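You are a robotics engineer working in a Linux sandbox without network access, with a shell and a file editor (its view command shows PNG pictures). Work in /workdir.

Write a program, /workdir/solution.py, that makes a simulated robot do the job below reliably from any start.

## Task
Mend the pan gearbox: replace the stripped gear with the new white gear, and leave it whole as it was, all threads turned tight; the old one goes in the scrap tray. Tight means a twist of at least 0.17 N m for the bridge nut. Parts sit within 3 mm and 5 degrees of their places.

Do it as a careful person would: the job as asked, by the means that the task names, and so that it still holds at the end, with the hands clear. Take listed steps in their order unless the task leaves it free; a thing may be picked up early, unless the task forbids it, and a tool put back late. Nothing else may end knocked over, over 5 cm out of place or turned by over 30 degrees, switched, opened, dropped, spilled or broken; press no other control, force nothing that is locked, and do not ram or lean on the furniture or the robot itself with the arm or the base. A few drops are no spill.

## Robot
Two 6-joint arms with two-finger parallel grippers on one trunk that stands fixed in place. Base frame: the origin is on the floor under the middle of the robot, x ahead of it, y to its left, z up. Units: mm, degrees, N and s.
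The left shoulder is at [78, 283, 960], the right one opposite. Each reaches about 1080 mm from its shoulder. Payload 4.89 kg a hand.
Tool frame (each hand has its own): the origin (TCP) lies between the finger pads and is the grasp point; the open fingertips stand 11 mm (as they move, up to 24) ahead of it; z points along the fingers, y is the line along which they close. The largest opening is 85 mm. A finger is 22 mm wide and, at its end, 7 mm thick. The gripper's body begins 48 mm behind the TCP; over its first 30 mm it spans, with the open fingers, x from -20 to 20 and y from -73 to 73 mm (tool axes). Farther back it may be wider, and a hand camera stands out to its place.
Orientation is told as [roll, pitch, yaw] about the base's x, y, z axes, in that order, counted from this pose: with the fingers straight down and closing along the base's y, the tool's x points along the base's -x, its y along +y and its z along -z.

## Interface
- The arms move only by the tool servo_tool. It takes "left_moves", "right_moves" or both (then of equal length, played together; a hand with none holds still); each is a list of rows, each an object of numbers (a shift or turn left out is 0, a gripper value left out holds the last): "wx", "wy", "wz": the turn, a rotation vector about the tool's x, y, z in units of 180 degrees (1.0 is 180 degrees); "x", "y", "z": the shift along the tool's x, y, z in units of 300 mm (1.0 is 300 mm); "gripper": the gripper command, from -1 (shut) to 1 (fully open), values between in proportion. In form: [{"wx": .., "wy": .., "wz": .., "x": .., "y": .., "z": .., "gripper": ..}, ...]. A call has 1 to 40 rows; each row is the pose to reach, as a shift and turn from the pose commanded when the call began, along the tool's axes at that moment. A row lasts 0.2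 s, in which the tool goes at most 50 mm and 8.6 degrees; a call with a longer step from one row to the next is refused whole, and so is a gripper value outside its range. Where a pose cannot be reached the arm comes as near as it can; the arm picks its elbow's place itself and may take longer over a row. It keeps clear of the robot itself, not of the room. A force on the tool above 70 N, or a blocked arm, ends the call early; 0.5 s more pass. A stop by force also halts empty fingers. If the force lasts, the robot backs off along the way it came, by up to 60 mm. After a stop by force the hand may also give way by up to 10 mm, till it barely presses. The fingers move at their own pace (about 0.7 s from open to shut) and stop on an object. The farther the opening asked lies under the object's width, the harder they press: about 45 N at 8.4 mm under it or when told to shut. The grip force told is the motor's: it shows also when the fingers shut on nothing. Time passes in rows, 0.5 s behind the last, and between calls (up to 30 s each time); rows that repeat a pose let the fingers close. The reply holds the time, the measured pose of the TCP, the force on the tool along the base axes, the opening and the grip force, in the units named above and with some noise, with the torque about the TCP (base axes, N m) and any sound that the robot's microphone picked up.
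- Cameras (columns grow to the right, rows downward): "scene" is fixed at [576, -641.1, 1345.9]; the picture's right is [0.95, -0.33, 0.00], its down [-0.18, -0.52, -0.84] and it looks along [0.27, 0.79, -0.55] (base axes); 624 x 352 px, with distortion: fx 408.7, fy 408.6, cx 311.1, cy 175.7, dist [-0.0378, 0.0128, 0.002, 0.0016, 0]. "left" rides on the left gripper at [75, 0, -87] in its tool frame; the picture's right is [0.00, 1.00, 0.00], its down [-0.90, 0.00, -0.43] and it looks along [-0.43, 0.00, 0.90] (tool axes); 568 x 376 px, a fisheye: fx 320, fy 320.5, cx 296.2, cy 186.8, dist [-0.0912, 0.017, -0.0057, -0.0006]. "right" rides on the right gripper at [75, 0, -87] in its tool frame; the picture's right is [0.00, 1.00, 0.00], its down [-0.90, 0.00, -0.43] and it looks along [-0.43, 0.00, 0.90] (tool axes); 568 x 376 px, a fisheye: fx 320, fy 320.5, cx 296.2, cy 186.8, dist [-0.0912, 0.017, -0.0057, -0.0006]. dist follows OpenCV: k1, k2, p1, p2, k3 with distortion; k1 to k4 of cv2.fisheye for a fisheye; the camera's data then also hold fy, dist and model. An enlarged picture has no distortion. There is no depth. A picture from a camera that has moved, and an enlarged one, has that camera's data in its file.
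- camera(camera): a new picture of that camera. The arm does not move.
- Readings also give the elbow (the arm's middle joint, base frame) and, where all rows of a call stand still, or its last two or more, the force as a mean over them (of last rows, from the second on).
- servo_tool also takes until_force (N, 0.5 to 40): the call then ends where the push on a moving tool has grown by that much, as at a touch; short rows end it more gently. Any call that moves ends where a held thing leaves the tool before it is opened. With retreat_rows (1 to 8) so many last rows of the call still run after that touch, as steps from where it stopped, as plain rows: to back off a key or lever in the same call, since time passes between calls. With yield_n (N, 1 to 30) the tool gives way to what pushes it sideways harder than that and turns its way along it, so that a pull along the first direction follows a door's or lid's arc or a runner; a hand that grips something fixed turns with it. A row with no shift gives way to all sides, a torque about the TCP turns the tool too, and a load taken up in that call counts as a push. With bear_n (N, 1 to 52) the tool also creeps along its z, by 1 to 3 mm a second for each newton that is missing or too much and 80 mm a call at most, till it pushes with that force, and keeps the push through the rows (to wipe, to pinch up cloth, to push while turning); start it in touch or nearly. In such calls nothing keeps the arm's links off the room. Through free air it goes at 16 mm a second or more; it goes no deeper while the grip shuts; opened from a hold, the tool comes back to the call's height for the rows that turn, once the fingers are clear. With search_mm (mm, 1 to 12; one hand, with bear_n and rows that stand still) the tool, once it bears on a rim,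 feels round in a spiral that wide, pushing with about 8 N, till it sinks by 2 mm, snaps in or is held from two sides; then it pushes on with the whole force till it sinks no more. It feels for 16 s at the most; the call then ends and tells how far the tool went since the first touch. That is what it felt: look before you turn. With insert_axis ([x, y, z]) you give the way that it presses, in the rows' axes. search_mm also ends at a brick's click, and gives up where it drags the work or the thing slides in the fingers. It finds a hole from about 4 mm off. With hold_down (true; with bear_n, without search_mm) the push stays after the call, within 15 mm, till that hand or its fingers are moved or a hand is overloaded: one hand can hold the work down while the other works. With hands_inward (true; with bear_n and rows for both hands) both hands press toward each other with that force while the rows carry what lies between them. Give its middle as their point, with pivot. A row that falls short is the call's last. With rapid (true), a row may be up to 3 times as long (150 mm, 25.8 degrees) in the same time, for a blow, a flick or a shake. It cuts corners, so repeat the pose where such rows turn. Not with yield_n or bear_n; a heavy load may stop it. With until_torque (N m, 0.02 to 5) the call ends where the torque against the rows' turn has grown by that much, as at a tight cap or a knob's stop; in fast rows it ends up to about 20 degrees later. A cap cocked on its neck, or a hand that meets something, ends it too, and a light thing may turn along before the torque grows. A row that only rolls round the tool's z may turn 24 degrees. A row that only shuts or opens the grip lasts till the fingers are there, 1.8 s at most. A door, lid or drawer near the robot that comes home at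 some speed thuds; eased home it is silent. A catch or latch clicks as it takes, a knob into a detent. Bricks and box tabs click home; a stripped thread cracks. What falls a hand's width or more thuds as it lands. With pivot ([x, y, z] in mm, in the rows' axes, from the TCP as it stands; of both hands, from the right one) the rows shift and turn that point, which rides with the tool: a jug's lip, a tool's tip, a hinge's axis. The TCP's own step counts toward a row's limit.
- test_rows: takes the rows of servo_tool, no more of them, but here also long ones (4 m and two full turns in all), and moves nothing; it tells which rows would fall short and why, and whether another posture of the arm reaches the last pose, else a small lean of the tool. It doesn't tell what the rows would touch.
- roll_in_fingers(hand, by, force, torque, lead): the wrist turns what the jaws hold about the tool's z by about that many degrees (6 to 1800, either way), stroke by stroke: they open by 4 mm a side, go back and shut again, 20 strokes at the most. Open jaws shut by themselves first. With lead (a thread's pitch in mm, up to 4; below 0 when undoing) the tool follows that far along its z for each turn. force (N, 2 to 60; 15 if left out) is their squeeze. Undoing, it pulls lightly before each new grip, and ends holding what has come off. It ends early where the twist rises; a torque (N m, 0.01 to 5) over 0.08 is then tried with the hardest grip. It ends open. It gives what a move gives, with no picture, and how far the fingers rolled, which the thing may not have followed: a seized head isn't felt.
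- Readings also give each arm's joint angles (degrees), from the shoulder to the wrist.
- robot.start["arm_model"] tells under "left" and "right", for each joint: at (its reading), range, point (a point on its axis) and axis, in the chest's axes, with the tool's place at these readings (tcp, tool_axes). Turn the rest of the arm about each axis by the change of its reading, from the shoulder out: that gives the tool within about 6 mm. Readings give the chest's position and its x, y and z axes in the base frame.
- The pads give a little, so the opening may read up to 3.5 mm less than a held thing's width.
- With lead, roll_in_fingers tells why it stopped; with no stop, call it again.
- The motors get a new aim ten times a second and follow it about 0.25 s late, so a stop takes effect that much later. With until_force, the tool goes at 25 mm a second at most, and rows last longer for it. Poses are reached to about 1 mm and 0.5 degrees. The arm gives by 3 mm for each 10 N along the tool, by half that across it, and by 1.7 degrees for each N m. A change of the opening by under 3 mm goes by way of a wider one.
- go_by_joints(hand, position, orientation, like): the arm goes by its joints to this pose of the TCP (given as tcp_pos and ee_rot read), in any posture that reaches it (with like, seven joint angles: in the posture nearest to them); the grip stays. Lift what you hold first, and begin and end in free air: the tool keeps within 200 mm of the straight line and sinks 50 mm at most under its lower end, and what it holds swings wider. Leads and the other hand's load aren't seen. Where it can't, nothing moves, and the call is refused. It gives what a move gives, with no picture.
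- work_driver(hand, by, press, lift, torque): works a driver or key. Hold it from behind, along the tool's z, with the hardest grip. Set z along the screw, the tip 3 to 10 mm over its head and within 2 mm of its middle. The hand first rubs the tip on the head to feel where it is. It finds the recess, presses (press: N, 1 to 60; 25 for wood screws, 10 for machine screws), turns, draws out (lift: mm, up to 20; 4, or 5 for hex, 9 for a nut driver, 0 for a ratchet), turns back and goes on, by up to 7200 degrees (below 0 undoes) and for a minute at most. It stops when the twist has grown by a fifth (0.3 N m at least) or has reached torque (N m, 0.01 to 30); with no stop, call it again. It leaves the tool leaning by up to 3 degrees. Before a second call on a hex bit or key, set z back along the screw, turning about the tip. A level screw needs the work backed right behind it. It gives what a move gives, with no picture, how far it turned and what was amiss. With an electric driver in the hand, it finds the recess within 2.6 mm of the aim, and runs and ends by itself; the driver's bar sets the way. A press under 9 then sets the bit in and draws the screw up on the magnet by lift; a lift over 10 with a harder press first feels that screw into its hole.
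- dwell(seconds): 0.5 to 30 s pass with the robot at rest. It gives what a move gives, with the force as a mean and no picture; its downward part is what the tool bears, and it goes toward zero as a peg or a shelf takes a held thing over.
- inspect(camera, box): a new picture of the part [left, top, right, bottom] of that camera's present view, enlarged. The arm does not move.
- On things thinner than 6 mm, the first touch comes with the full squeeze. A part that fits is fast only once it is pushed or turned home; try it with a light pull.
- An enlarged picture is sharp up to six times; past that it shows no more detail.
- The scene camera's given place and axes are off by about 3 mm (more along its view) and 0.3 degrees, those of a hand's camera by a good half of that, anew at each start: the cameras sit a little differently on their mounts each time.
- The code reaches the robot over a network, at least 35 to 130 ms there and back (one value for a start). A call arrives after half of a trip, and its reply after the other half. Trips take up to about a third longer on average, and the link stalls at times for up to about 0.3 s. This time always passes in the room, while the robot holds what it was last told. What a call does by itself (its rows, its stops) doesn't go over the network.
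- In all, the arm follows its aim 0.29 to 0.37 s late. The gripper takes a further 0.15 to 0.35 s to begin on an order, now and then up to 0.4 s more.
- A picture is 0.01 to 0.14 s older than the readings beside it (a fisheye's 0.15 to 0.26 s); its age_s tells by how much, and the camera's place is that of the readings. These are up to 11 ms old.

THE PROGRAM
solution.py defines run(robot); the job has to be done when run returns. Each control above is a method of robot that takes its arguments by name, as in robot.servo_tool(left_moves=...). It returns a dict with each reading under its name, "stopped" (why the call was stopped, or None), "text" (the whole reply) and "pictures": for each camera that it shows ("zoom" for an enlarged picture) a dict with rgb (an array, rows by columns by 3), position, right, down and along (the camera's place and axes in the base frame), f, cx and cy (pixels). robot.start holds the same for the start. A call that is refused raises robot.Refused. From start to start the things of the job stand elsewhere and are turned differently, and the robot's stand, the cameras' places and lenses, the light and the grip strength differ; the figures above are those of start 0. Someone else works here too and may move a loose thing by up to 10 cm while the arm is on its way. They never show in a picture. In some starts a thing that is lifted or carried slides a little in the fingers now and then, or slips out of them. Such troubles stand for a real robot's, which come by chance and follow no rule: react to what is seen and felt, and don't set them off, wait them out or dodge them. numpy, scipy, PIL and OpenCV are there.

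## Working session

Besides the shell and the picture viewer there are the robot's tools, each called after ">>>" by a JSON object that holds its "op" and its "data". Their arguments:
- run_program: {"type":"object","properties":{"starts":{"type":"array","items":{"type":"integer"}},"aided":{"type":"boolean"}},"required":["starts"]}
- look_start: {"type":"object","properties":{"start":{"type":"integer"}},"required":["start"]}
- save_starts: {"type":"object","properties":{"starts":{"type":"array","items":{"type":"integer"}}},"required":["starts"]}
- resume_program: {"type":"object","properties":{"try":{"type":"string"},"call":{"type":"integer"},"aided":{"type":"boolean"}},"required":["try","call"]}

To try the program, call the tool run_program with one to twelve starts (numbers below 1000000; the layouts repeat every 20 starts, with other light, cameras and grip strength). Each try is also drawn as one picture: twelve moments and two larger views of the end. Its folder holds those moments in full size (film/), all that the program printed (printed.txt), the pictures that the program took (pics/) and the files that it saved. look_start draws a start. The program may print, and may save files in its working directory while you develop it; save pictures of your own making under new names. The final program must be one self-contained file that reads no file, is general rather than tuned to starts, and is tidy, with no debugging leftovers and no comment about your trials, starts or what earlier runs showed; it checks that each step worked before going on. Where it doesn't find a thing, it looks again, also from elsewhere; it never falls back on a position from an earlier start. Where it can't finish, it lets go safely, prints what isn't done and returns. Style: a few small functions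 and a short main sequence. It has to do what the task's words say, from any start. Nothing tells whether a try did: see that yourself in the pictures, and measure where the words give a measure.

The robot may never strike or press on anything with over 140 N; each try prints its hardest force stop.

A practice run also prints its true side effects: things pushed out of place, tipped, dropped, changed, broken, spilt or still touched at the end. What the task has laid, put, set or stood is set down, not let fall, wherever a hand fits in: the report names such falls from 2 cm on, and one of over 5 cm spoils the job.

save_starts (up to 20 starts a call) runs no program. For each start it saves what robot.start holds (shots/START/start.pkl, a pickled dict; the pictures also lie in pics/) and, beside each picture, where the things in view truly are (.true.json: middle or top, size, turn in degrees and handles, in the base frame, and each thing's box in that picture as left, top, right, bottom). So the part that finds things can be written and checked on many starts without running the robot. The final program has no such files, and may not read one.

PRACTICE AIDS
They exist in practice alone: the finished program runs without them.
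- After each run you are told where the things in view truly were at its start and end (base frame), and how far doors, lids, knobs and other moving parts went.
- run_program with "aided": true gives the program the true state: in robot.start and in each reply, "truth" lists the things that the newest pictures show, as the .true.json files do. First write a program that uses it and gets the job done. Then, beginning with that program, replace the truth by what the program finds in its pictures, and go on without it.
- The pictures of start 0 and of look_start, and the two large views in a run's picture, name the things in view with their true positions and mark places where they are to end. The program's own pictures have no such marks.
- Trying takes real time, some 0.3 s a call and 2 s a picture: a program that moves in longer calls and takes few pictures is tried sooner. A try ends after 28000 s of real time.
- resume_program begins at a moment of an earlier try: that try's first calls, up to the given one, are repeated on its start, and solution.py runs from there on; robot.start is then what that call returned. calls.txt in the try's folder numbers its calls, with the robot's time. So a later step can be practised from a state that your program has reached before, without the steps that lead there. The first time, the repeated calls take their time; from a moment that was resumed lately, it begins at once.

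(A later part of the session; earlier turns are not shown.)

```bash
cd /workdir && wc -l dev/main.py && sed -n 1,420p dev/main.py
```

```text
1021 dev/main.py
"""Mend the pan gearbox: take it apart, swap the stripped gear for the white one and build it up again.

Units are mm, degrees, N and N m. A tool pose is x, y, z, roll, pitch, yaw. A thing's pose is the x, y, z of
the middle of its foot, its tilt (the x and y of a level rotation vector) and its yaw.
"""
from contextlib import suppress
from dataclasses import dataclass, replace
from itertools import chain, product

import cv2
import numpy as np
from scipy import ndimage
from scipy.spatial.transform import Rotation

MAT, BOARD, TRAY_FLOOR, DECK = 740.0, 749.0, 753.0, 804.0
TRAVEL = 892.0  # a part pinched at this height passes over the gearbox
PINCH = 6.0  # the pinch point lies this far behind the fingertips
THREAD = 6.3  # turns of a bridge nut, at 1 mm each
TIGHT = 0.19
BOARD_HALF = (170, 350)
UP = np.array([0.0, 0.0, 1.0])
TABLE = np.stack(np.meshgrid(np.arange(580, 1141, 2.0), np.arange(-560, 561, 2.0), BOARD, indexing="ij"), -1)[:, :, 0]
RANDOM = np.random.default_rng(0)


class Mishap(Exception):
    """A step went wrong and can be tried again."""


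class Stuck(Exception):
    """The job cannot go on."""


# ---------------------------------------------------------------- geometry

def norm(vectors):
    return np.linalg.norm(vectors, axis=-1)


def wrap(angle, period=360):
    return (angle + period / 2) % period - period / 2


def heading(yaw):
    yaw = np.radians(yaw)
    return np.stack([np.cos(yaw), np.sin(yaw), 0 * yaw], -1)


def bearing(vectors):
    return np.degrees(np.arctan2(vectors[..., 1], vectors[..., 0]))


def around(count, phase=0.0):
    return heading((np.arange(count) + phase) * 360 / count)


def raised(pose, by):
    return pose + by * np.eye(len(pose))[2]


def over(point):
    return np.r_[point[:2], TRAVEL]


def upright(point, level, yaw):
    return np.r_[point[:2], level, 0, 0, yaw]


def tool_axes(angles):
    return Rotation.from_euler("xyz", angles, degrees=True).as_matrix() * [-1, 1, -1]


def thing_axes(pose):
    tilt, yaw = (Rotation.from_rotvec(pose[..., 3:] * mask, degrees=True) for mask in (1 - UP, UP))
    return (tilt * yaw).as_matrix()


def pinch_offset(opening):
    """The pinch point in the tool frame: the fingers swing forward as they close."""
    return UP * (57 * np.sqrt(1 - (opening / 114 - 0.078) ** 2) - 33 - PINCH)


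def hand_hull(opening):
    """Points on the outside of the fingers, the body and the camera, in tool axes from the pinch point."""
    y = opening / 2
    corners = [(5, y, 6), (5, y + 7, 6), (11, y + 8, 0), (11, y + 14, -12), (13, y + 26, -32), (20, y + 42, -60),
               (40, 42, -85), (50, 50, -150)]
    flank = np.concatenate(np.linspace(corners[:-1], corners[1:], 3, endpoint=False))
    sides = [flank * (i, j, 1) for i in (-1, -0.4, 0.4, 1) for j in (-1, 1)]
    return np.vstack([*sides, *product(range(40, 101, 12), range(-22, 23, 11), [-88])])


# ---------------------------------------------------------------- the things
# A shape is a table of edge samples: point, direction, the way it faces, and the range of the cosine between
# that way and the line of sight in which it shows.

ALWAYS, FACE, CREASE, CONTOUR = (-2, 2), (0.15, 2), (-0.5, 2), (-0.09, 0.09)


def edges(points, along, facing, seen):
    return np.c_[np.hstack(np.broadcast_arrays(points, along, facing)), np.tile(seen, (len(points), 1))]


def line(start, end, count):
    way = np.subtract(end, start)
    return edges(np.linspace(start, end, count), way / norm(way), UP, ALWAYS)


def oblong(x, y, z, count, corner):
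    return np.vstack([np.r_[line((corner - x, s * y, z), (x - corner, s * y, z), count),
                            line((s * x, corner - y, z), (s * x, y - corner, z), count // 2)] for s in (-1, 1)])


def rings(radius, z, count, side=1, places=(0,)):
    out = around(count)
    return np.vstack([edges(at + radius * out + z * UP, np.cross(UP, out), side * UP, FACE) for at in places])


def holes(radius, low, high, count, places=(0,)):
    return np.r_[rings(radius, low, count, -1, places), rings(radius, high, count, 1, places)]


def ribs(radius, heights, count, seen=FACE):
    return np.vstack([edges(radius * around(count) + z * UP, UP, around(count), seen) for z in heights])


def rim(radius, z, side, count=24, seen=CREASE):
    out = around(count)
    return edges(radius * out + z * UP, np.cross(UP, out), (out + side * UP) / 2 ** 0.5, seen)


def drum(radius, low, high, count=24):
    sides = ribs(radius, np.linspace(low, high, 4)[1:3], 36, CONTOUR)
    return np.r_[rim(radius, low, -1, count), rim(radius, high, 1, count), sides]


def cog(radius, low, high, teeth):
    flanks = around(2 * teeth, 0.5)
    return np.vstack([edges(radius * flanks + z * UP, flanks, side * UP, FACE) for z, side in ((low, -1), (high, 1))]
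                     + [ribs(radius, [(low + high) / 2], teeth)])


WINDOWS = holes(2.9, 0, 8.2, 8, 16.4 * around(6))  # the six holes in a gear
FINGERS = np.vstack([line((x0, s * y0, z0), (x1, s * y1, z1), 12) for s in (-1, 1) for x0, y0, z0, x1, y1, z1 in (
    (-10, 42.5, -20, -10, 42.5, 3), (-4, 42.5, 10.5, 6, 42.5, 10.5), (10, 43.5, 9, 10, 48.5, 9), (12, 50, -24, 12, 50, 5))])


@dataclass(eq=False)
class Thing:
    name: str
    outline: np.ndarray  # its shape from afar
    detail: np.ndarray  # its shape from close by
    clarity: float  # how well that shape fits a picture of it
    skin: np.ndarray  # points that show its colour
    colour: tuple  # logs of red / green, blue / green and green
    solids: list  # rounded blocks: x, half length, half width, rounding, top
    period: float  # it looks the same after this turn
    seat: tuple = None  # a part's place: along the gearbox, its height, the height where it comes free
    grip: tuple = None  # width and fingertip height, when upright
    body: tuple = None  # width and middle height of its widest piece
    held_at: float = 0  # how far from its middle it is taken
    pose: np.ndarray = None
    seated: bool = False

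    @property
    def tilted(self):
        return norm(self.pose[3:5]) > 3

    @property
    def reversible(self):
        return self.name in ("bridge", "spacer collar")

    @property
    def tilts(self):
        """The ranges of tilt in which it may be found."""
        return [(0, 0), (0, 65), (80, 100), (115, 190)][:1 if not self.seat else 3 if self.reversible else 4]

    @property
    def size(self):
        return self.solids[0][1] + self.solids[0][3]

    def gap(self, points):
        """How far each point keeps from the thing; a little above it is as good as far beside it."""
        x, y, z = np.moveaxis((points - self.pose[:3]) @ thing_axes(self.pose), -1, 0)
        return np.min([np.maximum(np.hypot((abs(x - at) - a).clip(0), (abs(y) - b).clip(0)) - r, 8 * (z - top))
                       for at, a, b, r, top in self.solids], 0)


def round_part(name, radius, low, high, top, detail, clarity, colour, period, seat, grip):
    outline = np.r_[drum(radius, low, high), WINDOWS] if "gear" in name else drum(radius, low, high)
    middle, neck = (low + high) / 2, low / 2 or (high + top) / 2
    skin = np.r_[0.8 * radius * around(16, 0.5) + middle * UP, 5 * around(6) + neck * UP]
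    solids = [(0, 0, 0, radius, high), (0, 0, 0, min(radius, 9), top)]
    return Thing(name, outline, detail, clarity, skin, colour, solids, period, seat, grip, (2 * radius, middle))


def make_parts():
    """The white gear, then the parts of the gearbox in the order in which they go on."""
    wheel = np.r_[cog(25.2, 0, 8.2, 42), WINDOWS]
    gear = np.r_[wheel, cog(8.4, 8.2, 18, 14), holes(2.8, 0, 18, 12)]
    output = np.r_[wheel, rings(8.9, 15, 16), rings(3.4, 29, 10), ribs(3.9, (18, 22, 26), 36, CONTOUR)]
    collar = np.r_[drum(6.35, 0, 14.5), holes(3, 0, 14.5, 16)]
    nut = np.r_[drum(12.1, 5.2, 14, 36), ribs(12.3, (7.5, 12), 24), holes(3.2, 0, 14, 16), rim(6.8, 0, -1, 32, FACE)]
    hub = np.r_[drum(17, 7.5, 16), holes(1.2, 7.5, 16, 6, 12 * around(8)), rim(8.9, 0, -1, 32, FACE),
                rings(4.3, 0, 24, -1)]
    bar = oblong(96.8, 14.9, 5, 20, 8)
    bores = [holes(r, 0, 5, 8, [u * heading(0)]) for u, r in ((-85, 3.4), (-36.2, 3.2), (-2.6, 3.1), (31, 5), (85, 3.4))]
    white = round_part("white gear", 25.2, 0, 8, 18, gear, 0.55, (0.04, -0.08, 5.2), 60, (-36.2, 806, 843), (17, 9.8))
    nut = round_part("bridge nut", 12.3, 5.2, 14, 14, nut, 0.7, (0.27, -0.96, 4.8), 15, (-85, 844, 851), (25, 2))
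    nut.outline = nut.detail
    return [white,
            replace(white, name="stripped gear", colour=(0.23, -0.54, 4.7)),
            round_part("spacer collar", 6.35, 0, 14.5, 14.5, collar, 0.95, (-0.35, 0.5, 4.3), 15,
                       (-36.2, 824, 843), (12.5, 1.5)),
            replace(white, name="black gear", clarity=0.4, colour=(0.05, -0.05, 3.95), seat=(-2.6, 815, 843)),
            round_part("output gear", 25.2, 0, 8, 29, output, 0.5, (0.04, -0.08, 4.9), 60, (31, 824, 842), (8, 16)),
            Thing("bridge", bar, np.vstack([bar, *bores]), 0.9, np.array(list(product(range(-90, 91, 20), (-9, 9), [5]))),
                  (0.03, -0.04, 4.15), [(0, 82, 0, 15, 5)], 360, (0, 839, 853), (30, -5), (30, 2.5)),
            nut,
            replace(nut, seat=(85, 844, 851)),
            round_part("turntable hub", 17, 7.5, 16, 16, hub, 0.9, (0.96, -0.13, 4.1), 45, (31, 845, 853), (34, 2))]


def make_frame():
    base, deck = oblong(105, 54.3, 8, 16, 4), oblong(96.8, 33, 55, 24, 2)
    screws = rings(2.75, 55.5, 6, 1, np.array(list(product((-88, 88), (-25, 25), [0]))))
    solids = [(0, 97, 47, 8, 8), (0, 89, 25, 8, 55), (-85, 0, 0, 6, 102), (85, 0, 0, 6, 102), (-2.6, 33.6, 0, 3, 94)]
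    return Thing("gearbox", np.r_[base, deck], np.r_[base, deck, screws], 0.55, None, None, solids, 180)


def make_tray():
    shape = np.r_[oblong(54, 41.5, 20, 24, 8), oblong(48.5, 36, 4, 12, 8)]
    return Thing("scrap tray", shape, shape, 0.8, None, None, [(0, 47, 35, 8, 20)], 180)


# ---------------------------------------------------------------- seeing

def project(picture, points):
    """The pixels at which points show, in a fisheye picture or an enlarged one."""
    axes = np.c_[picture["right"], picture["down"], picture["along"]].astype(np.float32)
    x, y, z = np.moveaxis(np.float32(points - picture["position"]) @ axes, -1, 0)
    if "dist" in picture:
        radius = np.hypot(x, y) + 1e-6
        angle = np.arctan2(radius, z)
        z = radius / angle / np.polyval(np.float32([*picture["dist"][::-1], 1]), angle * angle)
    return np.float32(np.stack([picture["cx"] + picture["f"] * x / z,
                                picture["cy"] + picture.get("fy", picture["f"]) * y / z], -1))


def edge_field(picture, pixel, finest, blur):
    """Edge directions as doubled-angle vectors, weighed against the contrast round about."""
    tone = np.log(np.float32(picture["rgb"]) + 20)
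    tone = cv2.GaussianBlur(2.5 * tone - 1.5 * tone.mean(-1, keepdims=True), (0, 0), max(0.7, finest / pixel))
    gx, gy = (cv2.Scharr(tone, -1, *way, scale=1 / 32 / min(pixel, 0.4) * (finest / 0.2) ** 0.5) for way in ((1, 0), (0, 1)))
    field = np.dstack([(gx * gx - gy * gy).sum(-1), (2 * gx * gy).sum(-1)])
    energy = norm(field)
    field /= np.sqrt(energy * (cv2.GaussianBlur(energy, (0, 0), max(1.5 / pixel, 4)) + 0.08 ** 2) + 1e-12)[..., None]
    return cv2.GaussianBlur(field, (0, 0), blur / pixel)


def rate(thing, shape, poses, picture, field):
    """How well the thing, at each of the poses, fits the picture: about 1 where it is, about 0 elsewhere."""
    axes, middles = np.float32(thing_axes(poses)).transpose(0, 2, 1), np.float32(poses[:, None, :3])
    points, along, facing = (np.float32(shape[:, i:i + 3]) @ axes for i in (0, 3, 6))
    points += middles
    sight = np.float32(picture["position"]) - points
    cosine = np.einsum("ijk,ijk->ij", sight, facing) / np.sqrt(np.einsum("ijk,ijk->ij", sight, sight))
    seen = (shape[:, 9] < cosine) & (cosine < shape[:, 10])
    pixels = project(picture, points)
    u, v = np.moveaxis(project(picture, points + along) - pixels, -1, 0)
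    expected = (seen / (u * u + v * v + 1e-6))[..., None] * np.dstack([v * v - u * u, -2 * u * v])
    found = seen[..., None] * cv2.remap(field, pixels, None, cv2.INTER_LINEAR)
    count = np.sqrt((seen.sum(1) + 5) * (np.diff(shape[:, 9:].clip(-1, 1)).sum() / 2 + 5))
    drift = expected.sum(1, keepdims=True) / (seen.sum(1)[:, None, None] + 1)  # what any straight edge would match
    score = np.einsum("ijk,ijk->i", expected - np.float32(drift), found) / count
    if thing.colour:
        rgb = cv2.remap(picture["rgb"], project(picture, thing.skin @ axes + middles), None, cv2.INTER_LINEAR)
        red, green, blue = np.moveaxis(np.log(rgb + 8.0), -1, 0)
        leeway = (0.25, 0.3, 1.2) + np.abs(thing.colour) * (0.15, 0.15, 0)
        off = norm((np.dstack([red - green, blue - green, green]) - thing.colour) / leeway)
        score *= (1 / (1 + off ** 4)).mean(1)
    return score / thing.clarity


def fit(thing, pictures, poses, spread, coarse=(), fine=(1.6, 0.8, 0.4), shun=()):
    """Climb from many poses at once, with ever less blur, first on the outline and then on the detail.

    Gives the best pose and its score.
    """
    def judge(trials):
        allowed = np.all([norm(trials[:, :2] - place[:2]) > 15 for place in shun], 0)
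        return allowed * np.concatenate([np.mean([rate(thing, shape, batch, *view) for view in views], 0)
                                         for batch in np.array_split(trials, len(trials) // 200 + 1)])

    for shape, finest, blur in [(thing.outline, 0.9, b) for b in coarse] + [(thing.detail, 0.2, b) for b in fine]:
        middle = np.median(poses[:, :3], 0)
        views = [(p, edge_field(p, norm(middle - p["position"]) / p["f"], finest, blur)) for p in pictures]
        scores = judge(poses)
        for step in blur * np.array([1, 0.8, 0.6, 0.4, 0.2]):
            poses = poses[np.argsort(-scores)[:np.clip(len(poses) * 3 // 4, 4, 400)]]
            trials = poses[:, None] + RANDOM.normal(size=(len(poses), max(8, 240 // len(poses)), 6)) * spread * step
            trials[:, 0] = poses
            scores = judge(trials.reshape(-1, 6)).reshape(len(poses), -1)
            poses, scores = trials[range(len(poses)), scores.argmax(1)], scores.max(1)
    return poses[scores.argmax()], scores.max()


def refit(thing, pictures, pose, shun=()):
    """Fit the thing near a pose, keeping its height and tilt."""
    turn = min(thing.period / 2, 30) if thing.size < 30 else 4
    seeds = pose + RANDOM.uniform(-1, 1, (120, 6)) * [5, 5, 0, 0, 0, turn]
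    return fit(thing, pictures, np.r_[[pose] * 4, seeds], [1, 1, 0, 0, 0, 60 / thing.size], shun=shun)


def lying(thing, places, tilts):
    """Random poses of a thing that rests on each of the places, tilted within a range."""
    count = len(places)
    tilt = RANDOM.uniform(*tilts, (count, 1)) * heading(RANDOM.uniform(0, 360, count))[:, :2]
    poses = np.c_[places, tilt, RANDOM.uniform(-180, 180, count)]
    if tilt.any():
        poses[:, 2] -= (thing_axes(poses)[:, 2] @ thing.detail[:, :3].T).min(1)
    return poses


def centred(part, poses, pose, scatter):
    """The poses, moved so that the part's middle lies about where it does at the one pose."""
    shift = part.body[1] * (thing_axes(pose) - thing_axes(poses))[..., 2]
    return np.c_[pose[:3] + shift + RANDOM.normal(size=shift.shape) * scatter, poses[:, 3:]]


def turned_over(part, pose, count=500):
    """Random poses in which the part fills about the same space, but upside down."""
    tilt = pose[3:5] + RANDOM.normal(0, 7, (count, 2))
    poses = np.c_[np.zeros((count, 3)), tilt * (1 - 180 / norm(tilt))[:, None], RANDOM.uniform(0, 360, count)]
    return centred(part, poses, pose, 2)


def best_lie(thing, pictures, poses, **stages):
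    """The best fit from poses that are all upright, and stay so, or that may tilt."""
    free = np.array([1, 1, bool(thing.seat), *[poses[:, 3:5].any()] * 2, 1])
    return fit(thing, pictures, poses, free * np.r_[1, 1, 0.7, [50 / thing.size] * 3], **stages)


def find_lie(part, pictures, guess, shun):
    """How a part lies near a guessed pose, and the score; it stands flat on a known level if that fits as well."""
    fits = []
    for tilts in part.tilts:
        poses = lying(part, np.zeros((2500, 3)), tilts)
        if part.name == "bridge":
            poses[:, 5] = guess[5] + RANDOM.normal(0, 5, len(poses)) + RANDOM.choice((0, 180), len(poses))
        poses = centred(part, poses, guess, (6, 6, 9))
        fits.append(best_lie(part, pictures, poses, coarse=(2.5, 1.2), fine=(0.8, 0.4), shun=shun))
    if not part.reversible:
        best, _ = max(fits, key=lambda found: found[1])
        fits.append(best_lie(part, pictures, turned_over(part, best), shun=shun))
    pose, score = max(fits, key=lambda found: found[1])
    level = min((MAT, BOARD, TRAY_FLOOR, DECK, part.seat[1]), key=lambda z: abs(z - pose[2]))
    for height in (level, pose[2]) if norm(pose[3:5]) < 10 else ():
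        flat, flat_score = refit(part, pictures, upright(pose, height, pose[5]), shun)
        if flat_score > 0.9 * score:
            return flat, flat_score
    return pose, score


def bare_board(picture):
    """Where on TABLE the picture shows plain, empty board."""
    plan = cv2.remap(picture["rgb"], project(picture, TABLE), None, cv2.INTER_LINEAR)
    tone = np.log(cv2.GaussianBlur(np.float32(plan), (0, 0), 1) + 10)
    plain = np.hypot(*np.gradient(tone, axis=(0, 1))).max(-1) < 0.02
    patches, count = ndimage.label(ndimage.binary_opening(plain, iterations=2))
    return patches == 1 + np.argmax(ndimage.sum(plan[..., 2] ** 3.0, patches, range(1, count + 1)))


# ---------------------------------------------------------------- an arm

class Arm:
    def __init__(self, robot, side):
        self.robot, self.side, self.reply = robot, side, robot.start
        self.sign = 1 if side == "left" else -1
        self.shoulder = np.array([60, 420 * self.sign, 960])
        self.aim = self.pose  # the pose that the motors were last given
        self.offset = pinch_offset(85)  # from the TCP to the pinch point of the part in hand
        self.holding, self.parked, self.heard = False, False, ""
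        self.lens = dict(robot.start["pictures"][side], position=np.array([75.0, 0, -87]), right=(0, 1, 0),
                         down=(-0.903, 0, -0.43), along=(-0.43, 0, 0.903))  # the camera, in the tool frame

    def read(self, name):
        return np.array(self.reply[f"{self.side}_{name}"])

    @property
    def pose(self):
        return np.r_[self.read("tcp_pos"), self.read("ee_rot")]

    @property
    def pinch(self):
        return self.pose[:3] + tool_axes(self.pose[3:]) @ self.offset

    @property
    def pressing(self):
        return norm(self.read("wrist_force")) > 6

    def at(self, point, angles):
        """The tool pose that puts the pinch point at a point."""
        return np.r_[point - tool_axes(angles) @ self.offset, angles]

    def wrist(self, points, angles):
        """The three joints of the wrist, from the hand back, for a pinch point; and the bearing of the arm."""
        fingers = tool_axes(angles)[..., 2]
        last = points - 259 * fingers
        out = last - self.shoulder
        way = bearing(out) + self.sign * np.degrees(np.arcsin(134 / norm(out[..., :2]).clip(134)))
        link = np.cross(fingers, heading(way + 90))
        middle = last - 100 * link / norm(link)[..., None]
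        return np.stack([last, middle, middle + 134 * self.sign * heading(way + 90)]), way

    def reaches(self, points, angles, spare=5):
        """Whether the arm can bring the pinch point there, with the wrist within its turn."""
        joints, way = self.wrist(points, angles)
        yaw = np.asarray(angles)[..., 2]
        return (norm(joints[2] - self.shoulder) < 817 - spare) & (abs(yaw - way) < 162) & (abs(yaw) < 172)
```

```bash
cd /workdir && sed -n 420,1100p dev/main.py | head -c 29000
```

```text
        return (norm(joints[2] - self.shoulder) < 817 - spare) & (abs(yaw - way) < 162) & (abs(yaw) < 172)

    def lean_needed(self, points):
        """How far the hand has to lean out to work at the points."""
        above = points * (1 - UP) + TRAVEL * UP
        outward = bearing(above.reshape(-1, 3).mean(0) - self.shoulder)
        return np.min([np.where(self.reaches(above, (0, -lean, outward), 8 + lean), lean, 99) for lean in (0, 15, 30)], 0)

    def play(self, steps, **options):
        """Run rows of (tool pose, opening or None); tell whether they ran to their end."""
        axes, rows = tool_axes(self.aim[3:]), []
        for pose, opening in steps:
            turn = Rotation.from_matrix(axes.T @ tool_axes(pose[3:])).as_rotvec() / np.pi
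            row = dict(zip(("x", "y", "z", "wx", "wy", "wz"), np.r_[(pose - self.aim)[:3] @ axes / 300, turn].round(7).tolist()))
            rows.append(row if opening is None else dict(row, gripper=float(min(opening, 85)) / 42.5 - 1))
        self.reply = self.robot.servo_tool(**{f"{self.side}_moves": rows}, **options)
        self.heard += "".join(line for line in self.reply["text"].splitlines() if line.startswith("heard"))
        path = np.array([self.aim] + [pose for pose, _ in steps])
        short = "out of reach" in self.reply["text"]
        if short or "bear_n" in options or "now the measured one" in self.reply["text"]:
            self.aim = self.pose
        elif self.reply["stopped"]:
            path = np.concatenate(np.linspace(path[:-1], path[1:], 100))
            self.aim = path[norm(path - self.pose).argmin()]
        else:
            self.aim = path[-1]
        if self.holding and self.read("opening") < 2.5:
            self.holding = False
            raise Mishap("it is not in the fingers")
        if short and norm(self.aim - path[-1]) > 3:
            raise Mishap("it is out of reach")
        return not self.reply["stopped"]

    def glide(self, goal, opening=None, step=45, rest=0, **options):
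        """Go straight toward a pose; tell whether nothing stopped the hand."""
        way = goal - self.aim
        count = int(max(norm(way[:3]) / step, abs(way[3:]).sum() / 8.4)) + 1
        if count + rest > 40:
            return self.glide(goal - way / 2, opening, step, **options) and self.glide(goal, opening, step, rest, **options)
        return self.play([(self.aim + way * min(i / count, 1), opening) for i in range(1, count + rest + 1)], **options)

    def move(self, goal, opening=None, rest=0):
        if not (self.glide(goal, opening, rest=rest) or "left the tool" in self.reply["text"] and self.glide(goal, opening, rest=rest)):
            raise Mishap("the arm was stopped on its way")

    def travel(self, point, angles, opening=None, rest=0):
        """Take the pinch point to a point, drawing the hand in on the way if it has to turn at full stretch."""
        if not self.reaches(np.linspace(self.pinch, point), np.linspace(self.aim[3:], angles), 0).all():
            for end, turned in ((self.pinch, self.aim[3:]), (point, angles)):
                self.move(self.at(np.r_[min(end[0], 700), end[1:]], turned))
        self.move(self.at(point, angles), opening, rest)

    def feel(self, goal, step=2.5, force=4):
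        """Creep toward a pose; tell whether the hand met something."""
        return not self.glide(goal, step=step, until_force=force)

    def settle(self, goal, within=0.6):
        """Work off what the hand is off from a pose that it has been sent to."""
        for _ in range(6):
            miss = self.pose - goal
            if self.pressing or max(norm(miss[:2]), 0.7 * abs(miss[2]), 1.5 * abs(miss[3:]).max()) < within:
                return
            self.aim = goal + 0.6 * miss.clip(-8, 8)
            self.move(goal, rest=1)

    def rise(self):
        if self.pinch[2] < TRAVEL - 4:
            self.move(raised(self.aim, TRAVEL - self.pinch[2]))

    def shut(self):
        self.holding = True
        self.play([(self.aim, 0)])

    def open(self, opening):
        self.holding = False
        self.play([(self.aim, opening)]) or self.play([(self.aim, opening)])

    def park(self):
        if not self.parked:
            self.rise()
            self.move(np.array([460.0, 310 * self.sign, 1000, 0, 0, 0]))
            self.parked = True

    def look(self, point=None, half=0):
        """A whole picture, or one enlarged to so many mm each way round a point."""
        axes = tool_axes(self.pose[3:])
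        if point is None:
            picture = self.robot.camera(camera=self.side)["pictures"][self.side]
        else:
            point = (point - self.pose[:3]) @ axes
            size = np.array(self.lens["rgb"].shape[1::-1])
            half = np.clip(self.lens["f"] * half / norm(point - self.lens["position"]), size[0] / 12, size[1] / 2)
            middle = np.clip(project(self.lens, point), half, size - half)
            box = np.r_[middle - half, middle + half].round().astype(int).tolist()
            picture = self.robot.inspect(camera=self.side, box=box)["pictures"]["zoom"]
        return dict(picture, position=self.pose[:3] + axes @ self.lens["position"])

    def calibrate(self, picture):
        """Find how the camera sits on its mount from where it sees the open fingers."""
        fingers = Thing("fingers", FINGERS, FINGERS, 1, None, None, [], 360)
        seeds = RANDOM.normal(size=(200, 6)) * [2, 2, 2, 0, 0, 0]
        pose, score = fit(fingers, [self.lens, dict(self.lens, rgb=picture["rgb"])], seeds, [1, 1, 1, 0, 0, 0])
        if score < 0.6:
            raise Stuck(f"the {self.side} camera does not show its fingers")
        self.lens["position"] = self.lens["position"] - pose[:3]


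# ---------------------------------------------------------------- the bench: what lies where

class Bench:
    def __init__(self, robot):
        self.arms = [Arm(robot, "left"), Arm(robot, "right")]
        self.frame, self.tray, self.parts = make_frame(), make_tray(), make_parts()
        self.room = self.middle = None  # the free space round each place of TABLE; the middle of the board

    def use(self, arm):
        self.arms[arm is self.arms[0]].park()
        self.arm, arm.parked = arm, False
        arm.rise()

    def others(self, thing):
        return [t for t in (self.frame, self.tray, *self.parts) if t is not thing and t.pose is not None]

    def seat(self, part):
        return upright(self.frame.pose[:3] + part.seat[0] * heading(self.frame.pose[5]), part.seat[1], self.frame.pose[5])

    def shift_frame(self, by):
        self.frame.pose = self.frame.pose + by
        for part in self.parts:
            if part.seated:
                part.pose = self.seat(part)

    def survey(self):
        """Look the table over with both hands: the free board, the gearbox, the tray and the white gear."""
        pictures = []
        for arm in self.arms:
            arm.move(np.array([700.0, 200 * arm.sign, 1100, 0, -10, 0]), 85, rest=3)
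            arm.calibrate(arm.look())
            pictures.append(arm.look())
        self.room = 2 * ndimage.distance_transform_edt(bare_board(pictures[0]) | bare_board(pictures[1])) + 4
        self.middle = np.percentile(TABLE[self.room > 4], (1, 99), 0).mean(0)
        white, *built, hub = self.parts
        self.search(hub, self.middle, self.candidates(hub, pictures, self.middle, BOARD_HALF))
        yaws = range(-180, 180)
        poses = np.array([upright(hub.pose[:3] - hub.seat[0] * heading(yaw), BOARD, yaw) for yaw in yaws])
        self.frame.pose = fit(self.frame, pictures, poses, [0.3, 0.3, 0, 0, 0, 0.3], fine=(3, 1))[0]
        for part in (*built, hub):
            part.seated = True
        self.shift_frame(0)
        for thing in (self.tray, white):
            self.search(thing, self.middle, self.candidates(thing, pictures, self.middle, BOARD_HALF))

    def view(self, point, height, back, aside):
        """Bring a hand's camera over a point, as near as an arm gets."""
        for short, arm in product(range(back, 900, 30), sorted(self.arms, key=lambda arm: arm is not self.arm)):
            place = np.r_[point[0] - short, np.clip(point[1], self.middle[1] - 290, self.middle[1] + 290) + aside, height]
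            if arm.reaches(place, (0, -10, 0)) and (arm is self.arm or short > back + 60 and not self.arm.holding):
                self.use(arm)
                return arm.travel(place, (0, -10, 0), None if arm.holding else 85, rest=3)

    def lookalikes(self, thing):
        return [other.pose for other in self.others(thing) if other.seat and other.size == thing.size]

    def candidates(self, thing, pictures, centre, reach):
        """The likeliest poses of a thing within reach of a point: upright, then fallen."""
        places = np.c_[centre[:2] + RANDOM.uniform(-1, 1, (25000, 2)) * reach, np.full(25000, BOARD)]
        if self.frame.pose is None:
            places[:, 2] = thing.seat[1]
        elif thing.seat:
            atop = self.frame.gap(places + 50 * UP) < 0
            places[atop, 2] = RANDOM.uniform(DECK, 846, atop.sum())
        for tilts in thing.tilts:
            yield best_lie(thing, pictures, lying(thing, places, tilts), coarse=(2, 1.2, 0.7), fine=(),
                           shun=self.lookalikes(thing))

    def sweep(self, thing, near):
        """Candidates from one part of the table after another, beginning round a point."""
        tiles = [self.middle + (x, y, 0) for x, y in product((-90, 90), (-330, -110, 110, 330))]
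        for centre in [near[:3]] + sorted(tiles, key=lambda tile: norm(tile - near[:3])):
            self.view(centre, 1010, 70, 0)
            picture = self.arm.look(np.r_[centre[:2], BOARD + 20], 150 + thing.size)
            yield from self.candidates(thing, [picture], centre, 150)

    def examine(self, thing, guess):
        """Look at a likely place from two sides; give the pose that fits there and its score."""
        pictures = []
        for aside in (-70, 70):
            self.view(guess, 930 + thing.size, 20 if guess[2] < DECK - 20 else -20, aside)
            pictures.append(self.arm.look(guess[:3] + 8 * UP, thing.size + 45))
        return find_lie(thing, pictures, guess, self.lookalikes(thing)) if thing.seat else refit(thing, pictures, guess)

    def search(self, thing, near, first=()):
        """Find a thing: at the candidates given, else round a point, else anywhere on the table."""
        for guess, promise in chain(first, self.sweep(thing, near)):
            if promise > 0.3:
                pose, score = self.examine(thing, guess)
                if score > 0.6:
                    thing.pose = pose
                    return
        raise Stuck(f"the {thing.name} is nowhere to be seen")

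    def look_again(self, thing, pose):
        self.search(thing, pose, [(pose, 1)])

    def confirm(self, part):
        """Measure a part from where the hand is; it has to be about where it was thought to be."""
        pose, score = refit(part, [self.arm.look(part.pose[:3] + 8 * UP, part.size + 22)], part.pose)
        if score < 0.65 or norm(pose[:2] - part.pose[:2]) > 9:
            raise Mishap("it is not where it was")
        part.pose = pose

    def stayed(self, thing):
        """Whether the gearbox or the tray still stands where it stood; if not, find it again."""
        before = thing.pose
        if fit(thing, [self.arm.look()], before[None], [0.4, 0.4, 0, 0, 0, 0.3], fine=(1, 0.6))[1] > 0.6:
            return True
        self.look_again(thing, before)
        shift, thing.pose = thing.pose - before, before
        shift[5] = wrap(shift[5], 180)
        if norm(shift) > 3:
            thing.pose = before + shift
            self.shift_frame(0)
        return norm(shift) <= 3

    def sits(self, part):
        """Whether a part, as last measured, is at its place in the gearbox."""
        off = part.pose - self.seat(part)
        return norm(off[:3]) < 2.5 and not part.tilted and (part.period < 360 or abs(wrap(off[5])) < 3)

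    def learn_frame(self, part):
        """A seated part, seen from close by, tells the gearbox's place better than its outline does."""
        pose, off = part.pose, (part.pose - self.seat(part))[:3]
        turn = np.degrees(off @ heading(self.frame.pose[5] + 90) * part.seat[0] / 85 ** 2)
        self.shift_frame(upright(off, 0, turn) / 2)
        part.pose = pose

    def free_spots(self, part, bound_for):
        """Clear places on the board for a part, best first: easy to reach from where it is and for where it goes."""
        bridge, others = self.parts[5], self.others(part)
        if bridge.seated and part is not bridge:
            others.append(replace(bridge, pose=self.free_spots(bridge, bridge.pose)[0]))
        room = np.min([self.room] + [thing.gap(TABLE) for thing in others], 0)
        spots = TABLE[::3, ::3].reshape(-1, 3)
        cost = 0.04 * norm(spots - part.pose[:3]) + (60 - self.frame.gap(spots)).clip(0) / 3
        for end in (part.pose[:3], bound_for[:3]):
            leans = [np.maximum(arm.lean_needed(spots), 0.9 * arm.lean_needed(end)) for arm in self.arms]
            cost += np.min(leans, 0) ** 2 / 15
        choices = []
        for yaw in range(-90, 90, 15) if part is bridge else [0]:
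            probes = spots[:, None] + np.linspace(-1, 1, 11)[:, None] * part.solids[0][1] * heading(yaw) - TABLE[0, 0]
            margin = ndimage.map_coordinates(room, probes.T[:2] / 2, order=0).min(0) - part.body[0] / 2
            total = cost + (22 - margin).clip(0) ** 2 / 8 + 1000 * (margin < 2)
            choices.append((total.min(), yaw, total.argmin()))
        return [upright(spots[best], BOARD, yaw) for _, yaw, best in sorted(choices)]


# ---------------------------------------------------------------- choosing how to hold a part

def hold_of(part):
    """The width that the fingers close on and the pinch point's height on the part's axis."""
    return part.body if part.tilted and part.name != "bridge" else (part.grip[0], part.grip[1] + PINCH)


def pinch_point(part, pose):
    return pose[:3] + thing_axes(pose) @ (part.held_at, 0, hold_of(part)[1])


def stances(bench, arm, part, point, yaw, opening):
    """Tool angles for working on a part at a point, with what each costs in lean and crowding."""
    angles = np.array(list(product([0], range(-45, 61, 15), wrap(yaw + np.arange(0, 360, 15)))), float)
    axes, hull = tool_axes(angles), hand_hull(opening)
    hand, wrist = point + hull @ axes.transpose(0, 2, 1), arm.wrist(point, angles)[0]
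    gaps = np.min([thing.gap(hand) for thing in bench.others(part)], 0)
    cost = 0.02 * angles[:, 1] ** 2 + abs(angles[:, 2]) / 60 + 4 * (6 - gaps.min(1)).clip(0, 14)
    spare = 5 + abs(angles[:, 1]) * (part.name == "bridge nut" and point[2] > DECK)
    behind_tips, landed = hull[:, 2] < -20, np.dstack([hand[..., :2], hand[..., 2].clip(point[2] - 3)])
    fine = [arm.reaches(over(point), angles, spare),
            axes[:, 0, 2] > -0.3,  # the camera is not on the low side
            hand[:, behind_tips, 2].min(1) > min(point[2], BOARD), gaps[:, behind_tips].min(1) > -1,
            bench.frame.gap(landed).min(1) > -1,
            wrist[..., 2].min(0) > BOARD + 85, bench.frame.gap(wrist - 70 * UP).min(0) > 60,
            abs(wrist[0, :, 1] - bench.middle[1]) < BOARD_HALF[1] + 40]
    return angles, np.where(np.all(fine, 0), cost, np.inf)


def plan(bench, part, goal, period, whim):
    """The cheapest way to take a part to a pose in one go: cost, arm, tool angles at the pick and at the goal."""
    own, opening, choices = thing_axes(part.pose), hold_of(part)[0] + 12, []
    square = own[:, 0 if part.name == "bridge" else 2]  # the fingers should close square to this
    yaw = bearing(square) if part.tilted else part.pose[5]
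    for arm in bench.arms:
        picks, pick_cost = stances(bench, arm, part, pinch_point(part, part.pose), yaw, opening)
        puts, put_cost = stances(bench, arm, part, pinch_point(part, goal), goal[5], opening)
        pick_cost += whim * RANDOM.random(len(picks)) + 3 * (arm is not bench.arm)
        pick_cost[abs(tool_axes(picks)[:, :, 1] @ square) > 0.1] += np.inf if part.name == "bridge" else 2000
        tilt = np.degrees(np.arccos(((own[:, 2] @ tool_axes(picks)) @ (UP @ tool_axes(puts)).T).clip(-1, 1)))
        cost = pick_cost[:, None] + put_cost + 0.1 * tilt ** 2
        cost[abs(wrap((picks[:, 2:] - yaw) - (puts[:, 2] - goal[5]), period)) > 1] = np.inf
        if goal[2] > DECK or not part.tilted:
            cost[tilt > 3] = np.inf
        pick, put = np.unravel_index(cost.argmin(), cost.shape)
        choices.append((cost.min(), arm, picks[pick], puts[put]))
    return min(choices, key=lambda choice: choice[0])


def route(bench, part, target, whim):
    """Where a part goes next, and how: to its target if one hand can do that well, else to a spot on the board."""
    end = upright(target.pose, TRAY_FLOOR, 0) if target is bench.tray else bench.seat(part)
    spots, part.held_at = bench.free_spots(part, end), 0
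    if target is bench.tray or target and not part.tilted:
        cost, arm, pick, put = plan(bench, part, end, 15 if target is bench.tray else part.period, whim)
        if cost < np.inf and (target is bench.tray or abs(put[1]) <= 15 or norm((spots[0] - part.pose)[:3]) < 40):
            return end, arm, pick, put
    holds = (0, -45, 45, -82, 82) if part.name == "bridge" and not part.seated else [0]
    for spot in spots:
        choices = []
        for held_at in holds:
            part.held_at = held_at
            cost, *way = plan(bench, part, spot, 180 if part.name == "bridge" else 15, whim)
            choices.append((cost + abs(held_at) / 5, held_at, *way))
        cost, part.held_at, arm, pick, put = min(choices, key=lambda choice: choice[0])
        if cost < np.inf:
            return upright(spot, BOARD, part.pose[5] + put[2] - pick[2]), arm, pick, put
    return None


# ---------------------------------------------------------------- the nuts

def swing(arm):
    """The lowest and the highest yaw to which the hand can turn about the upright through its pinch point."""
    yaws = np.arange(-170.0, 171, 5)
    runs = ndimage.label(arm.reaches(arm.pinch + 8 * UP, np.c_[0 * yaws, 0 * yaws + arm.aim[4], yaws], 3))[0]
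    return yaws[runs == runs[runs > 0][abs(yaws[runs > 0] - arm.aim[5]).argmin()]][[0, -1]]


def spin(arm, yaw, lead=1, **options):
    """Turn about the upright through the pinch point, climbing by the lead for each turn."""
    point, lean, start = arm.aim[:3] + tool_axes(arm.aim[3:]) @ arm.offset, arm.aim[4], arm.aim[5]
    yaws = np.linspace(start, yaw, int(abs(yaw - start) / (8.3 if lean else 23.5)) + 2)[1:]
    return arm.play([(arm.at(point + UP * lead * (y - start) / 360, (0, lean, y)), None) for y in yaws[:40]], **options)


def regrip(arm, nut, yaw):
    """Let go of a nut, turn the hand and take hold again, centred on the nut."""
    arm.open(nut.grip[0] + 10)
    spin(arm, yaw, 0)
    arm.settle(arm.at(pinch_point(nut, nut.pose), arm.aim[3:]), 1.1)
    arm.shut()


def on_thread(arm):
    """Try the nut in hand with a light pull."""
    start = arm.aim
    caught = arm.feel(raised(start, 5), 1)
    if caught:
        arm.move(start)
    return caught


def unscrew(arm, nut):
    low, high = swing(arm)
    start = nut.pose[2]
    while nut.pose[2] < nut.seat[1] + THREAD - 0.7 or on_thread(arm):
        if nut.pose[2] > start + THREAD + 3:
            raise Mishap("it does not come off")
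        regrip(arm, nut, low)
        spin(arm, high)
        nut.pose = raised(nut.pose, (high - low) / 360)


def is_tight(arm):
    """Turn on by single degrees and read the twist that the nut bears."""
    twists = []
    for _ in range(6):
        spin(arm, arm.aim[5] - 1.2)
        twists.append(arm.read("torque")[2])
    return np.mean(twists[2:]) > TIGHT


def screw_on(arm, nut, goal):
    low, high = swing(arm)
    for _ in range(3):
        spin(arm, high, 0)
        goal = arm.at(pinch_point(nut, nut.pose), arm.aim[3:])
        meet(arm, nut, goal)
        arm.move(raised(arm.aim, -1.2))
        spin(arm, low)
        if on_thread(arm):
            break
    else:
        raise Mishap("the thread does not take")
    left = THREAD - (high - low) / 360
    while left > -3:
        nut.pose = upright(nut.pose, nut.seat[1] + max(left, 0), nut.pose[5])
        regrip(arm, nut, high)
        stiff = not spin(arm, low + 8, until_torque=0.2)
        left -= (high - arm.aim[5]) / 360
        if (stiff or left < 0) and is_tight(arm):
            if left > 1.5:
                raise Mishap("it jams on its thread")
            nut.pose[2] = nut.seat[1]
            return
    raise Mishap("it does not come tight")


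# ---------------------------------------------------------------- handling a part

def reach_down(arm, goal, clear):
    """Line the empty hand up over a pose and lower it there, or to just above what it meets."""
    arm.move(raised(goal, clear), rest=1)
    arm.settle(raised(goal, clear), 1)
    if arm.pressing:
        raise Mishap("something is in the way")
    touched = arm.feel(goal, 4, 5)
    if not touched:
        arm.settle(goal)
    if touched or arm.pressing:
        arm.move(raised(arm.aim, 1.5 + 1.5 * arm.pressing))


def pick_up(bench, part, angles):
    arm, width = bench.arm, hold_of(part)[0]
    arm.offset = pinch_offset(width)
    point = pinch_point(part, part.pose)
    clear = min(45 if part.tilted else 30, TRAVEL - point[2])
    arm.travel(over(point), angles, width + 14)
    arm.move(arm.at(point + clear * UP, angles), rest=3)
    bench.confirm(part)
    if part.seated:
        bench.learn_frame(part)
    reach_down(arm, arm.at(pinch_point(part, part.pose), angles), clear - 8)
    part.seated = False
    arm.shut()
    if not part.tilted and abs(arm.read("opening") - width) > 4:
        arm.open(width + 14)
        raise Mishap("the fingers closed on something else")
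    arm.offset = (pinch_point(part, part.pose) - arm.pose[:3]) @ tool_axes(arm.pose[3:]) * [1, 0, 1]
    if part.name == "bridge nut" and not part.tilted and norm((part.pose - bench.seat(part))[:2]) < 4:
        unscrew(arm, part)
    start, free = arm.aim, part.seat[2] + 3 - part.pose[2] if part.pose[2] > DECK - 10 else 10
    if arm.feel(raised(start, max(free, 3)), 5, 20) or arm.pressing:
        arm.move(start)
        arm.open(width + 14)
        raise Mishap("it is caught")
    arm.rise()


def set_down(arm, goal, clear):
    """Lower what the hand holds until it touches."""
    arm.move(raised(goal, clear))
    if not arm.feel(raised(goal, -14)):
        raise Mishap("there is nothing to set it on")


def meet(arm, part, goal):
    """Line the part in hand up just over its pin and lower it until it touches."""
    above = raised(goal, part.seat[2] - part.seat[1] + 2.5)
    if arm.feel(above, 3):
        above[2] = arm.pose[2] + 3
        arm.move(above)
    arm.settle(above)
    arm.feel(raised(goal, -4))


def push_on(arm, part, goal):
    """Slide the part in hand down its pin; the hub has to snap on."""
    arm.heard = ""
    meet(arm, part, goal)
    for force in (10, 16):
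        height = arm.pose[2] - goal[2]
        if "snap" in arm.heard or height < 1.2 and part.name != "turntable hub":
            return
        arm.play([(arm.aim, None)] * 3, bear_n=force, search_mm=3, insert_axis=(-UP @ tool_axes(arm.aim[3:])).tolist())
    if "snap" not in arm.heard and (part.name == "turntable hub" or arm.pose[2] - goal[2] > part.seat[2] - part.seat[1] - 4):
        raise Mishap("it does not go on")


def shove(bench, bridge, whim):
    """Push the bridge lengthwise with shut fingers, so that one end stands out where it can be gripped."""
    choices = []
    for arm, way in product(bench.arms, heading(bridge.pose[5] + np.array([0, 180]))):
        start, end, free_end = (bridge.pose[:3] + along * way + (PINCH + 1) * UP for along in (-120, -50, 140))
        (angles, cost), (_, more) = (stances(bench, arm, bridge, point, bridge.pose[5], 0) for point in (start, end))
        room = min(thing.gap(free_end) for thing in bench.others(bridge))
        cost += more + whim * RANDOM.random(len(cost)) + min(a.lean_needed(free_end) for a in bench.arms) - min(room, 35)
        choices.append((cost.min(), arm, start, end, angles[cost.argmin()]))
    cost, arm, start, end, angles = min(choices, key=lambda choice: choice[0])
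    if cost < np.inf:
        bench.use(arm)
        arm.offset = pinch_offset(0)
        arm.travel(over(start), angles, 0)
        reach_down(arm, arm.at(start, angles), 40)
        arm.feel(arm.aim + np.r_[end - start, 0, 0, 0], 4, 10)
        bench.look_again(bridge, bridge.pose + 0.8 * np.r_[end - start, 0, 0, 0])
    return cost < np.inf


def carry(bench, part, target, whim):
    """Take a part one step toward its target and see that it lies there."""
    way = route(bench, part, target, whim)
    if not way:
        if part.name == "bridge" and shove(bench, part, whim):
            return
        raise Stuck(f"the {part.name} is out of reach")
    pose, arm, pick, put = way
    bench.use(arm)
    pick_up(bench, part, pick)
    point, tilted = pinch_point(part, pose), part.tilted
    opening = hold_of(part)[0] + (25 if tilted else 12)
    arm.travel(over(point), put, rest=2)
    if pose[2] > BOARD and not bench.stayed(target):
        raise Mishap(f"the {target.name} has been moved")
    if norm(arm.pinch - over(point)) > 8:
        arm.travel(over(point), put)
    part.pose = pose
    if pose[2] < DECK:
        set_down(arm, arm.at(point, put), 40 if tilted else 18)
    elif part.name == "bridge nut":
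        screw_on(arm, part, arm.at(point, put))
    else:
        push_on(arm, part, arm.at(point, put))
    arm.open(opening)
    arm.move(raised(arm.aim, 25), rest=2)
    if tilted:
        bench.look_again(part, pose)
    else:
        bench.confirm(part)
    part.seated = bench.sits(part)


def put_away(bench, part):
    """Set the part down on the board if the hand still holds it."""
    arm = bench.arm
    if arm.holding:
        part.pose = upright(arm.pinch, BOARD, 0)
        part.pose = bench.free_spots(part, part.pose)[0]
        angles = np.r_[arm.aim[3:5], part.pose[5]] if abs(arm.aim[4]) < 5 else arm.aim[3:]
        arm.rise()
        arm.travel(over(part.pose), angles)
        set_down(arm, arm.at(pinch_point(part, part.pose), angles), 40)
        arm.open(part.body[0] + 12)


def recover(bench, part):
    """After a mishap: empty the hand and find the part again."""
    put_away(bench, part)
    near = bench.arm.pinch
    bench.search(part, near, [(part.pose, norm(part.pose[:2] - near[:2]) < 30)])
    part.seated = bench.sits(part) and (part.seated or part.name not in ("bridge nut", "turntable hub"))


def arrived(bench, part, target):
    if target is bench.tray:
        return target.gap(part.pose[:3]) < 0 and part.pose[2] < TRAY_FLOOR + 3
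    return part.seated if target else part.pose[2] < DECK - 15 and bench.tray.gap(part.pose[:3]) > 0


def bring(bench, part, target):
    """Bring a part to its seat in the gearbox, into the tray or, with no target, off the gearbox onto the table."""
    mishaps, lost = [], arrived(bench, part, target)
    for _ in range(20):
        try:
            if lost:
                recover(bench, part)
            else:
                carry(bench, part, target, 6 * len(mishaps))
        except Mishap as mishap:
            mishaps.append(str(mishap))
            lost = True
        else:
            if arrived(bench, part, target):
                return
            lost = False
    raise Stuck(f"the {part.name} does not get there: {'; '.join(mishaps)}")


def withdraw(bench, part):
    """Let go of the part, if it is still held, and take the hands clear."""
    with suppress(Mishap, bench.arm.robot.Refused):
        put_away(bench, part)
    with suppress(Mishap, bench.arm.robot.Refused):
        bench.arm.park()


def run(robot):
    bench = Bench(robot)
    white, stripped, *rest = bench.parts
    steps = ([(f"take off the {part.name}", part, None) for part in reversed(rest)]
             + [("scrap the stripped gear", stripped, bench.tray)]
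             + [(f"fit the {part.name}", part, bench.frame) for part in (white, *rest)]
             + [("see that the stripped gear is in the tray", stripped, bench.tray)])
    part = None
    try:
        bench.survey()
        while steps:
            _, part, target = steps[0]
            bring(bench, part, target)
            del steps[0]
    except (Stuck, Mishap, robot.Refused) as reason:
        print(f"Stopped: {reason}. Not done: {', '.join(step[0] for step in steps)}.")
    withdraw(bench, part)
```

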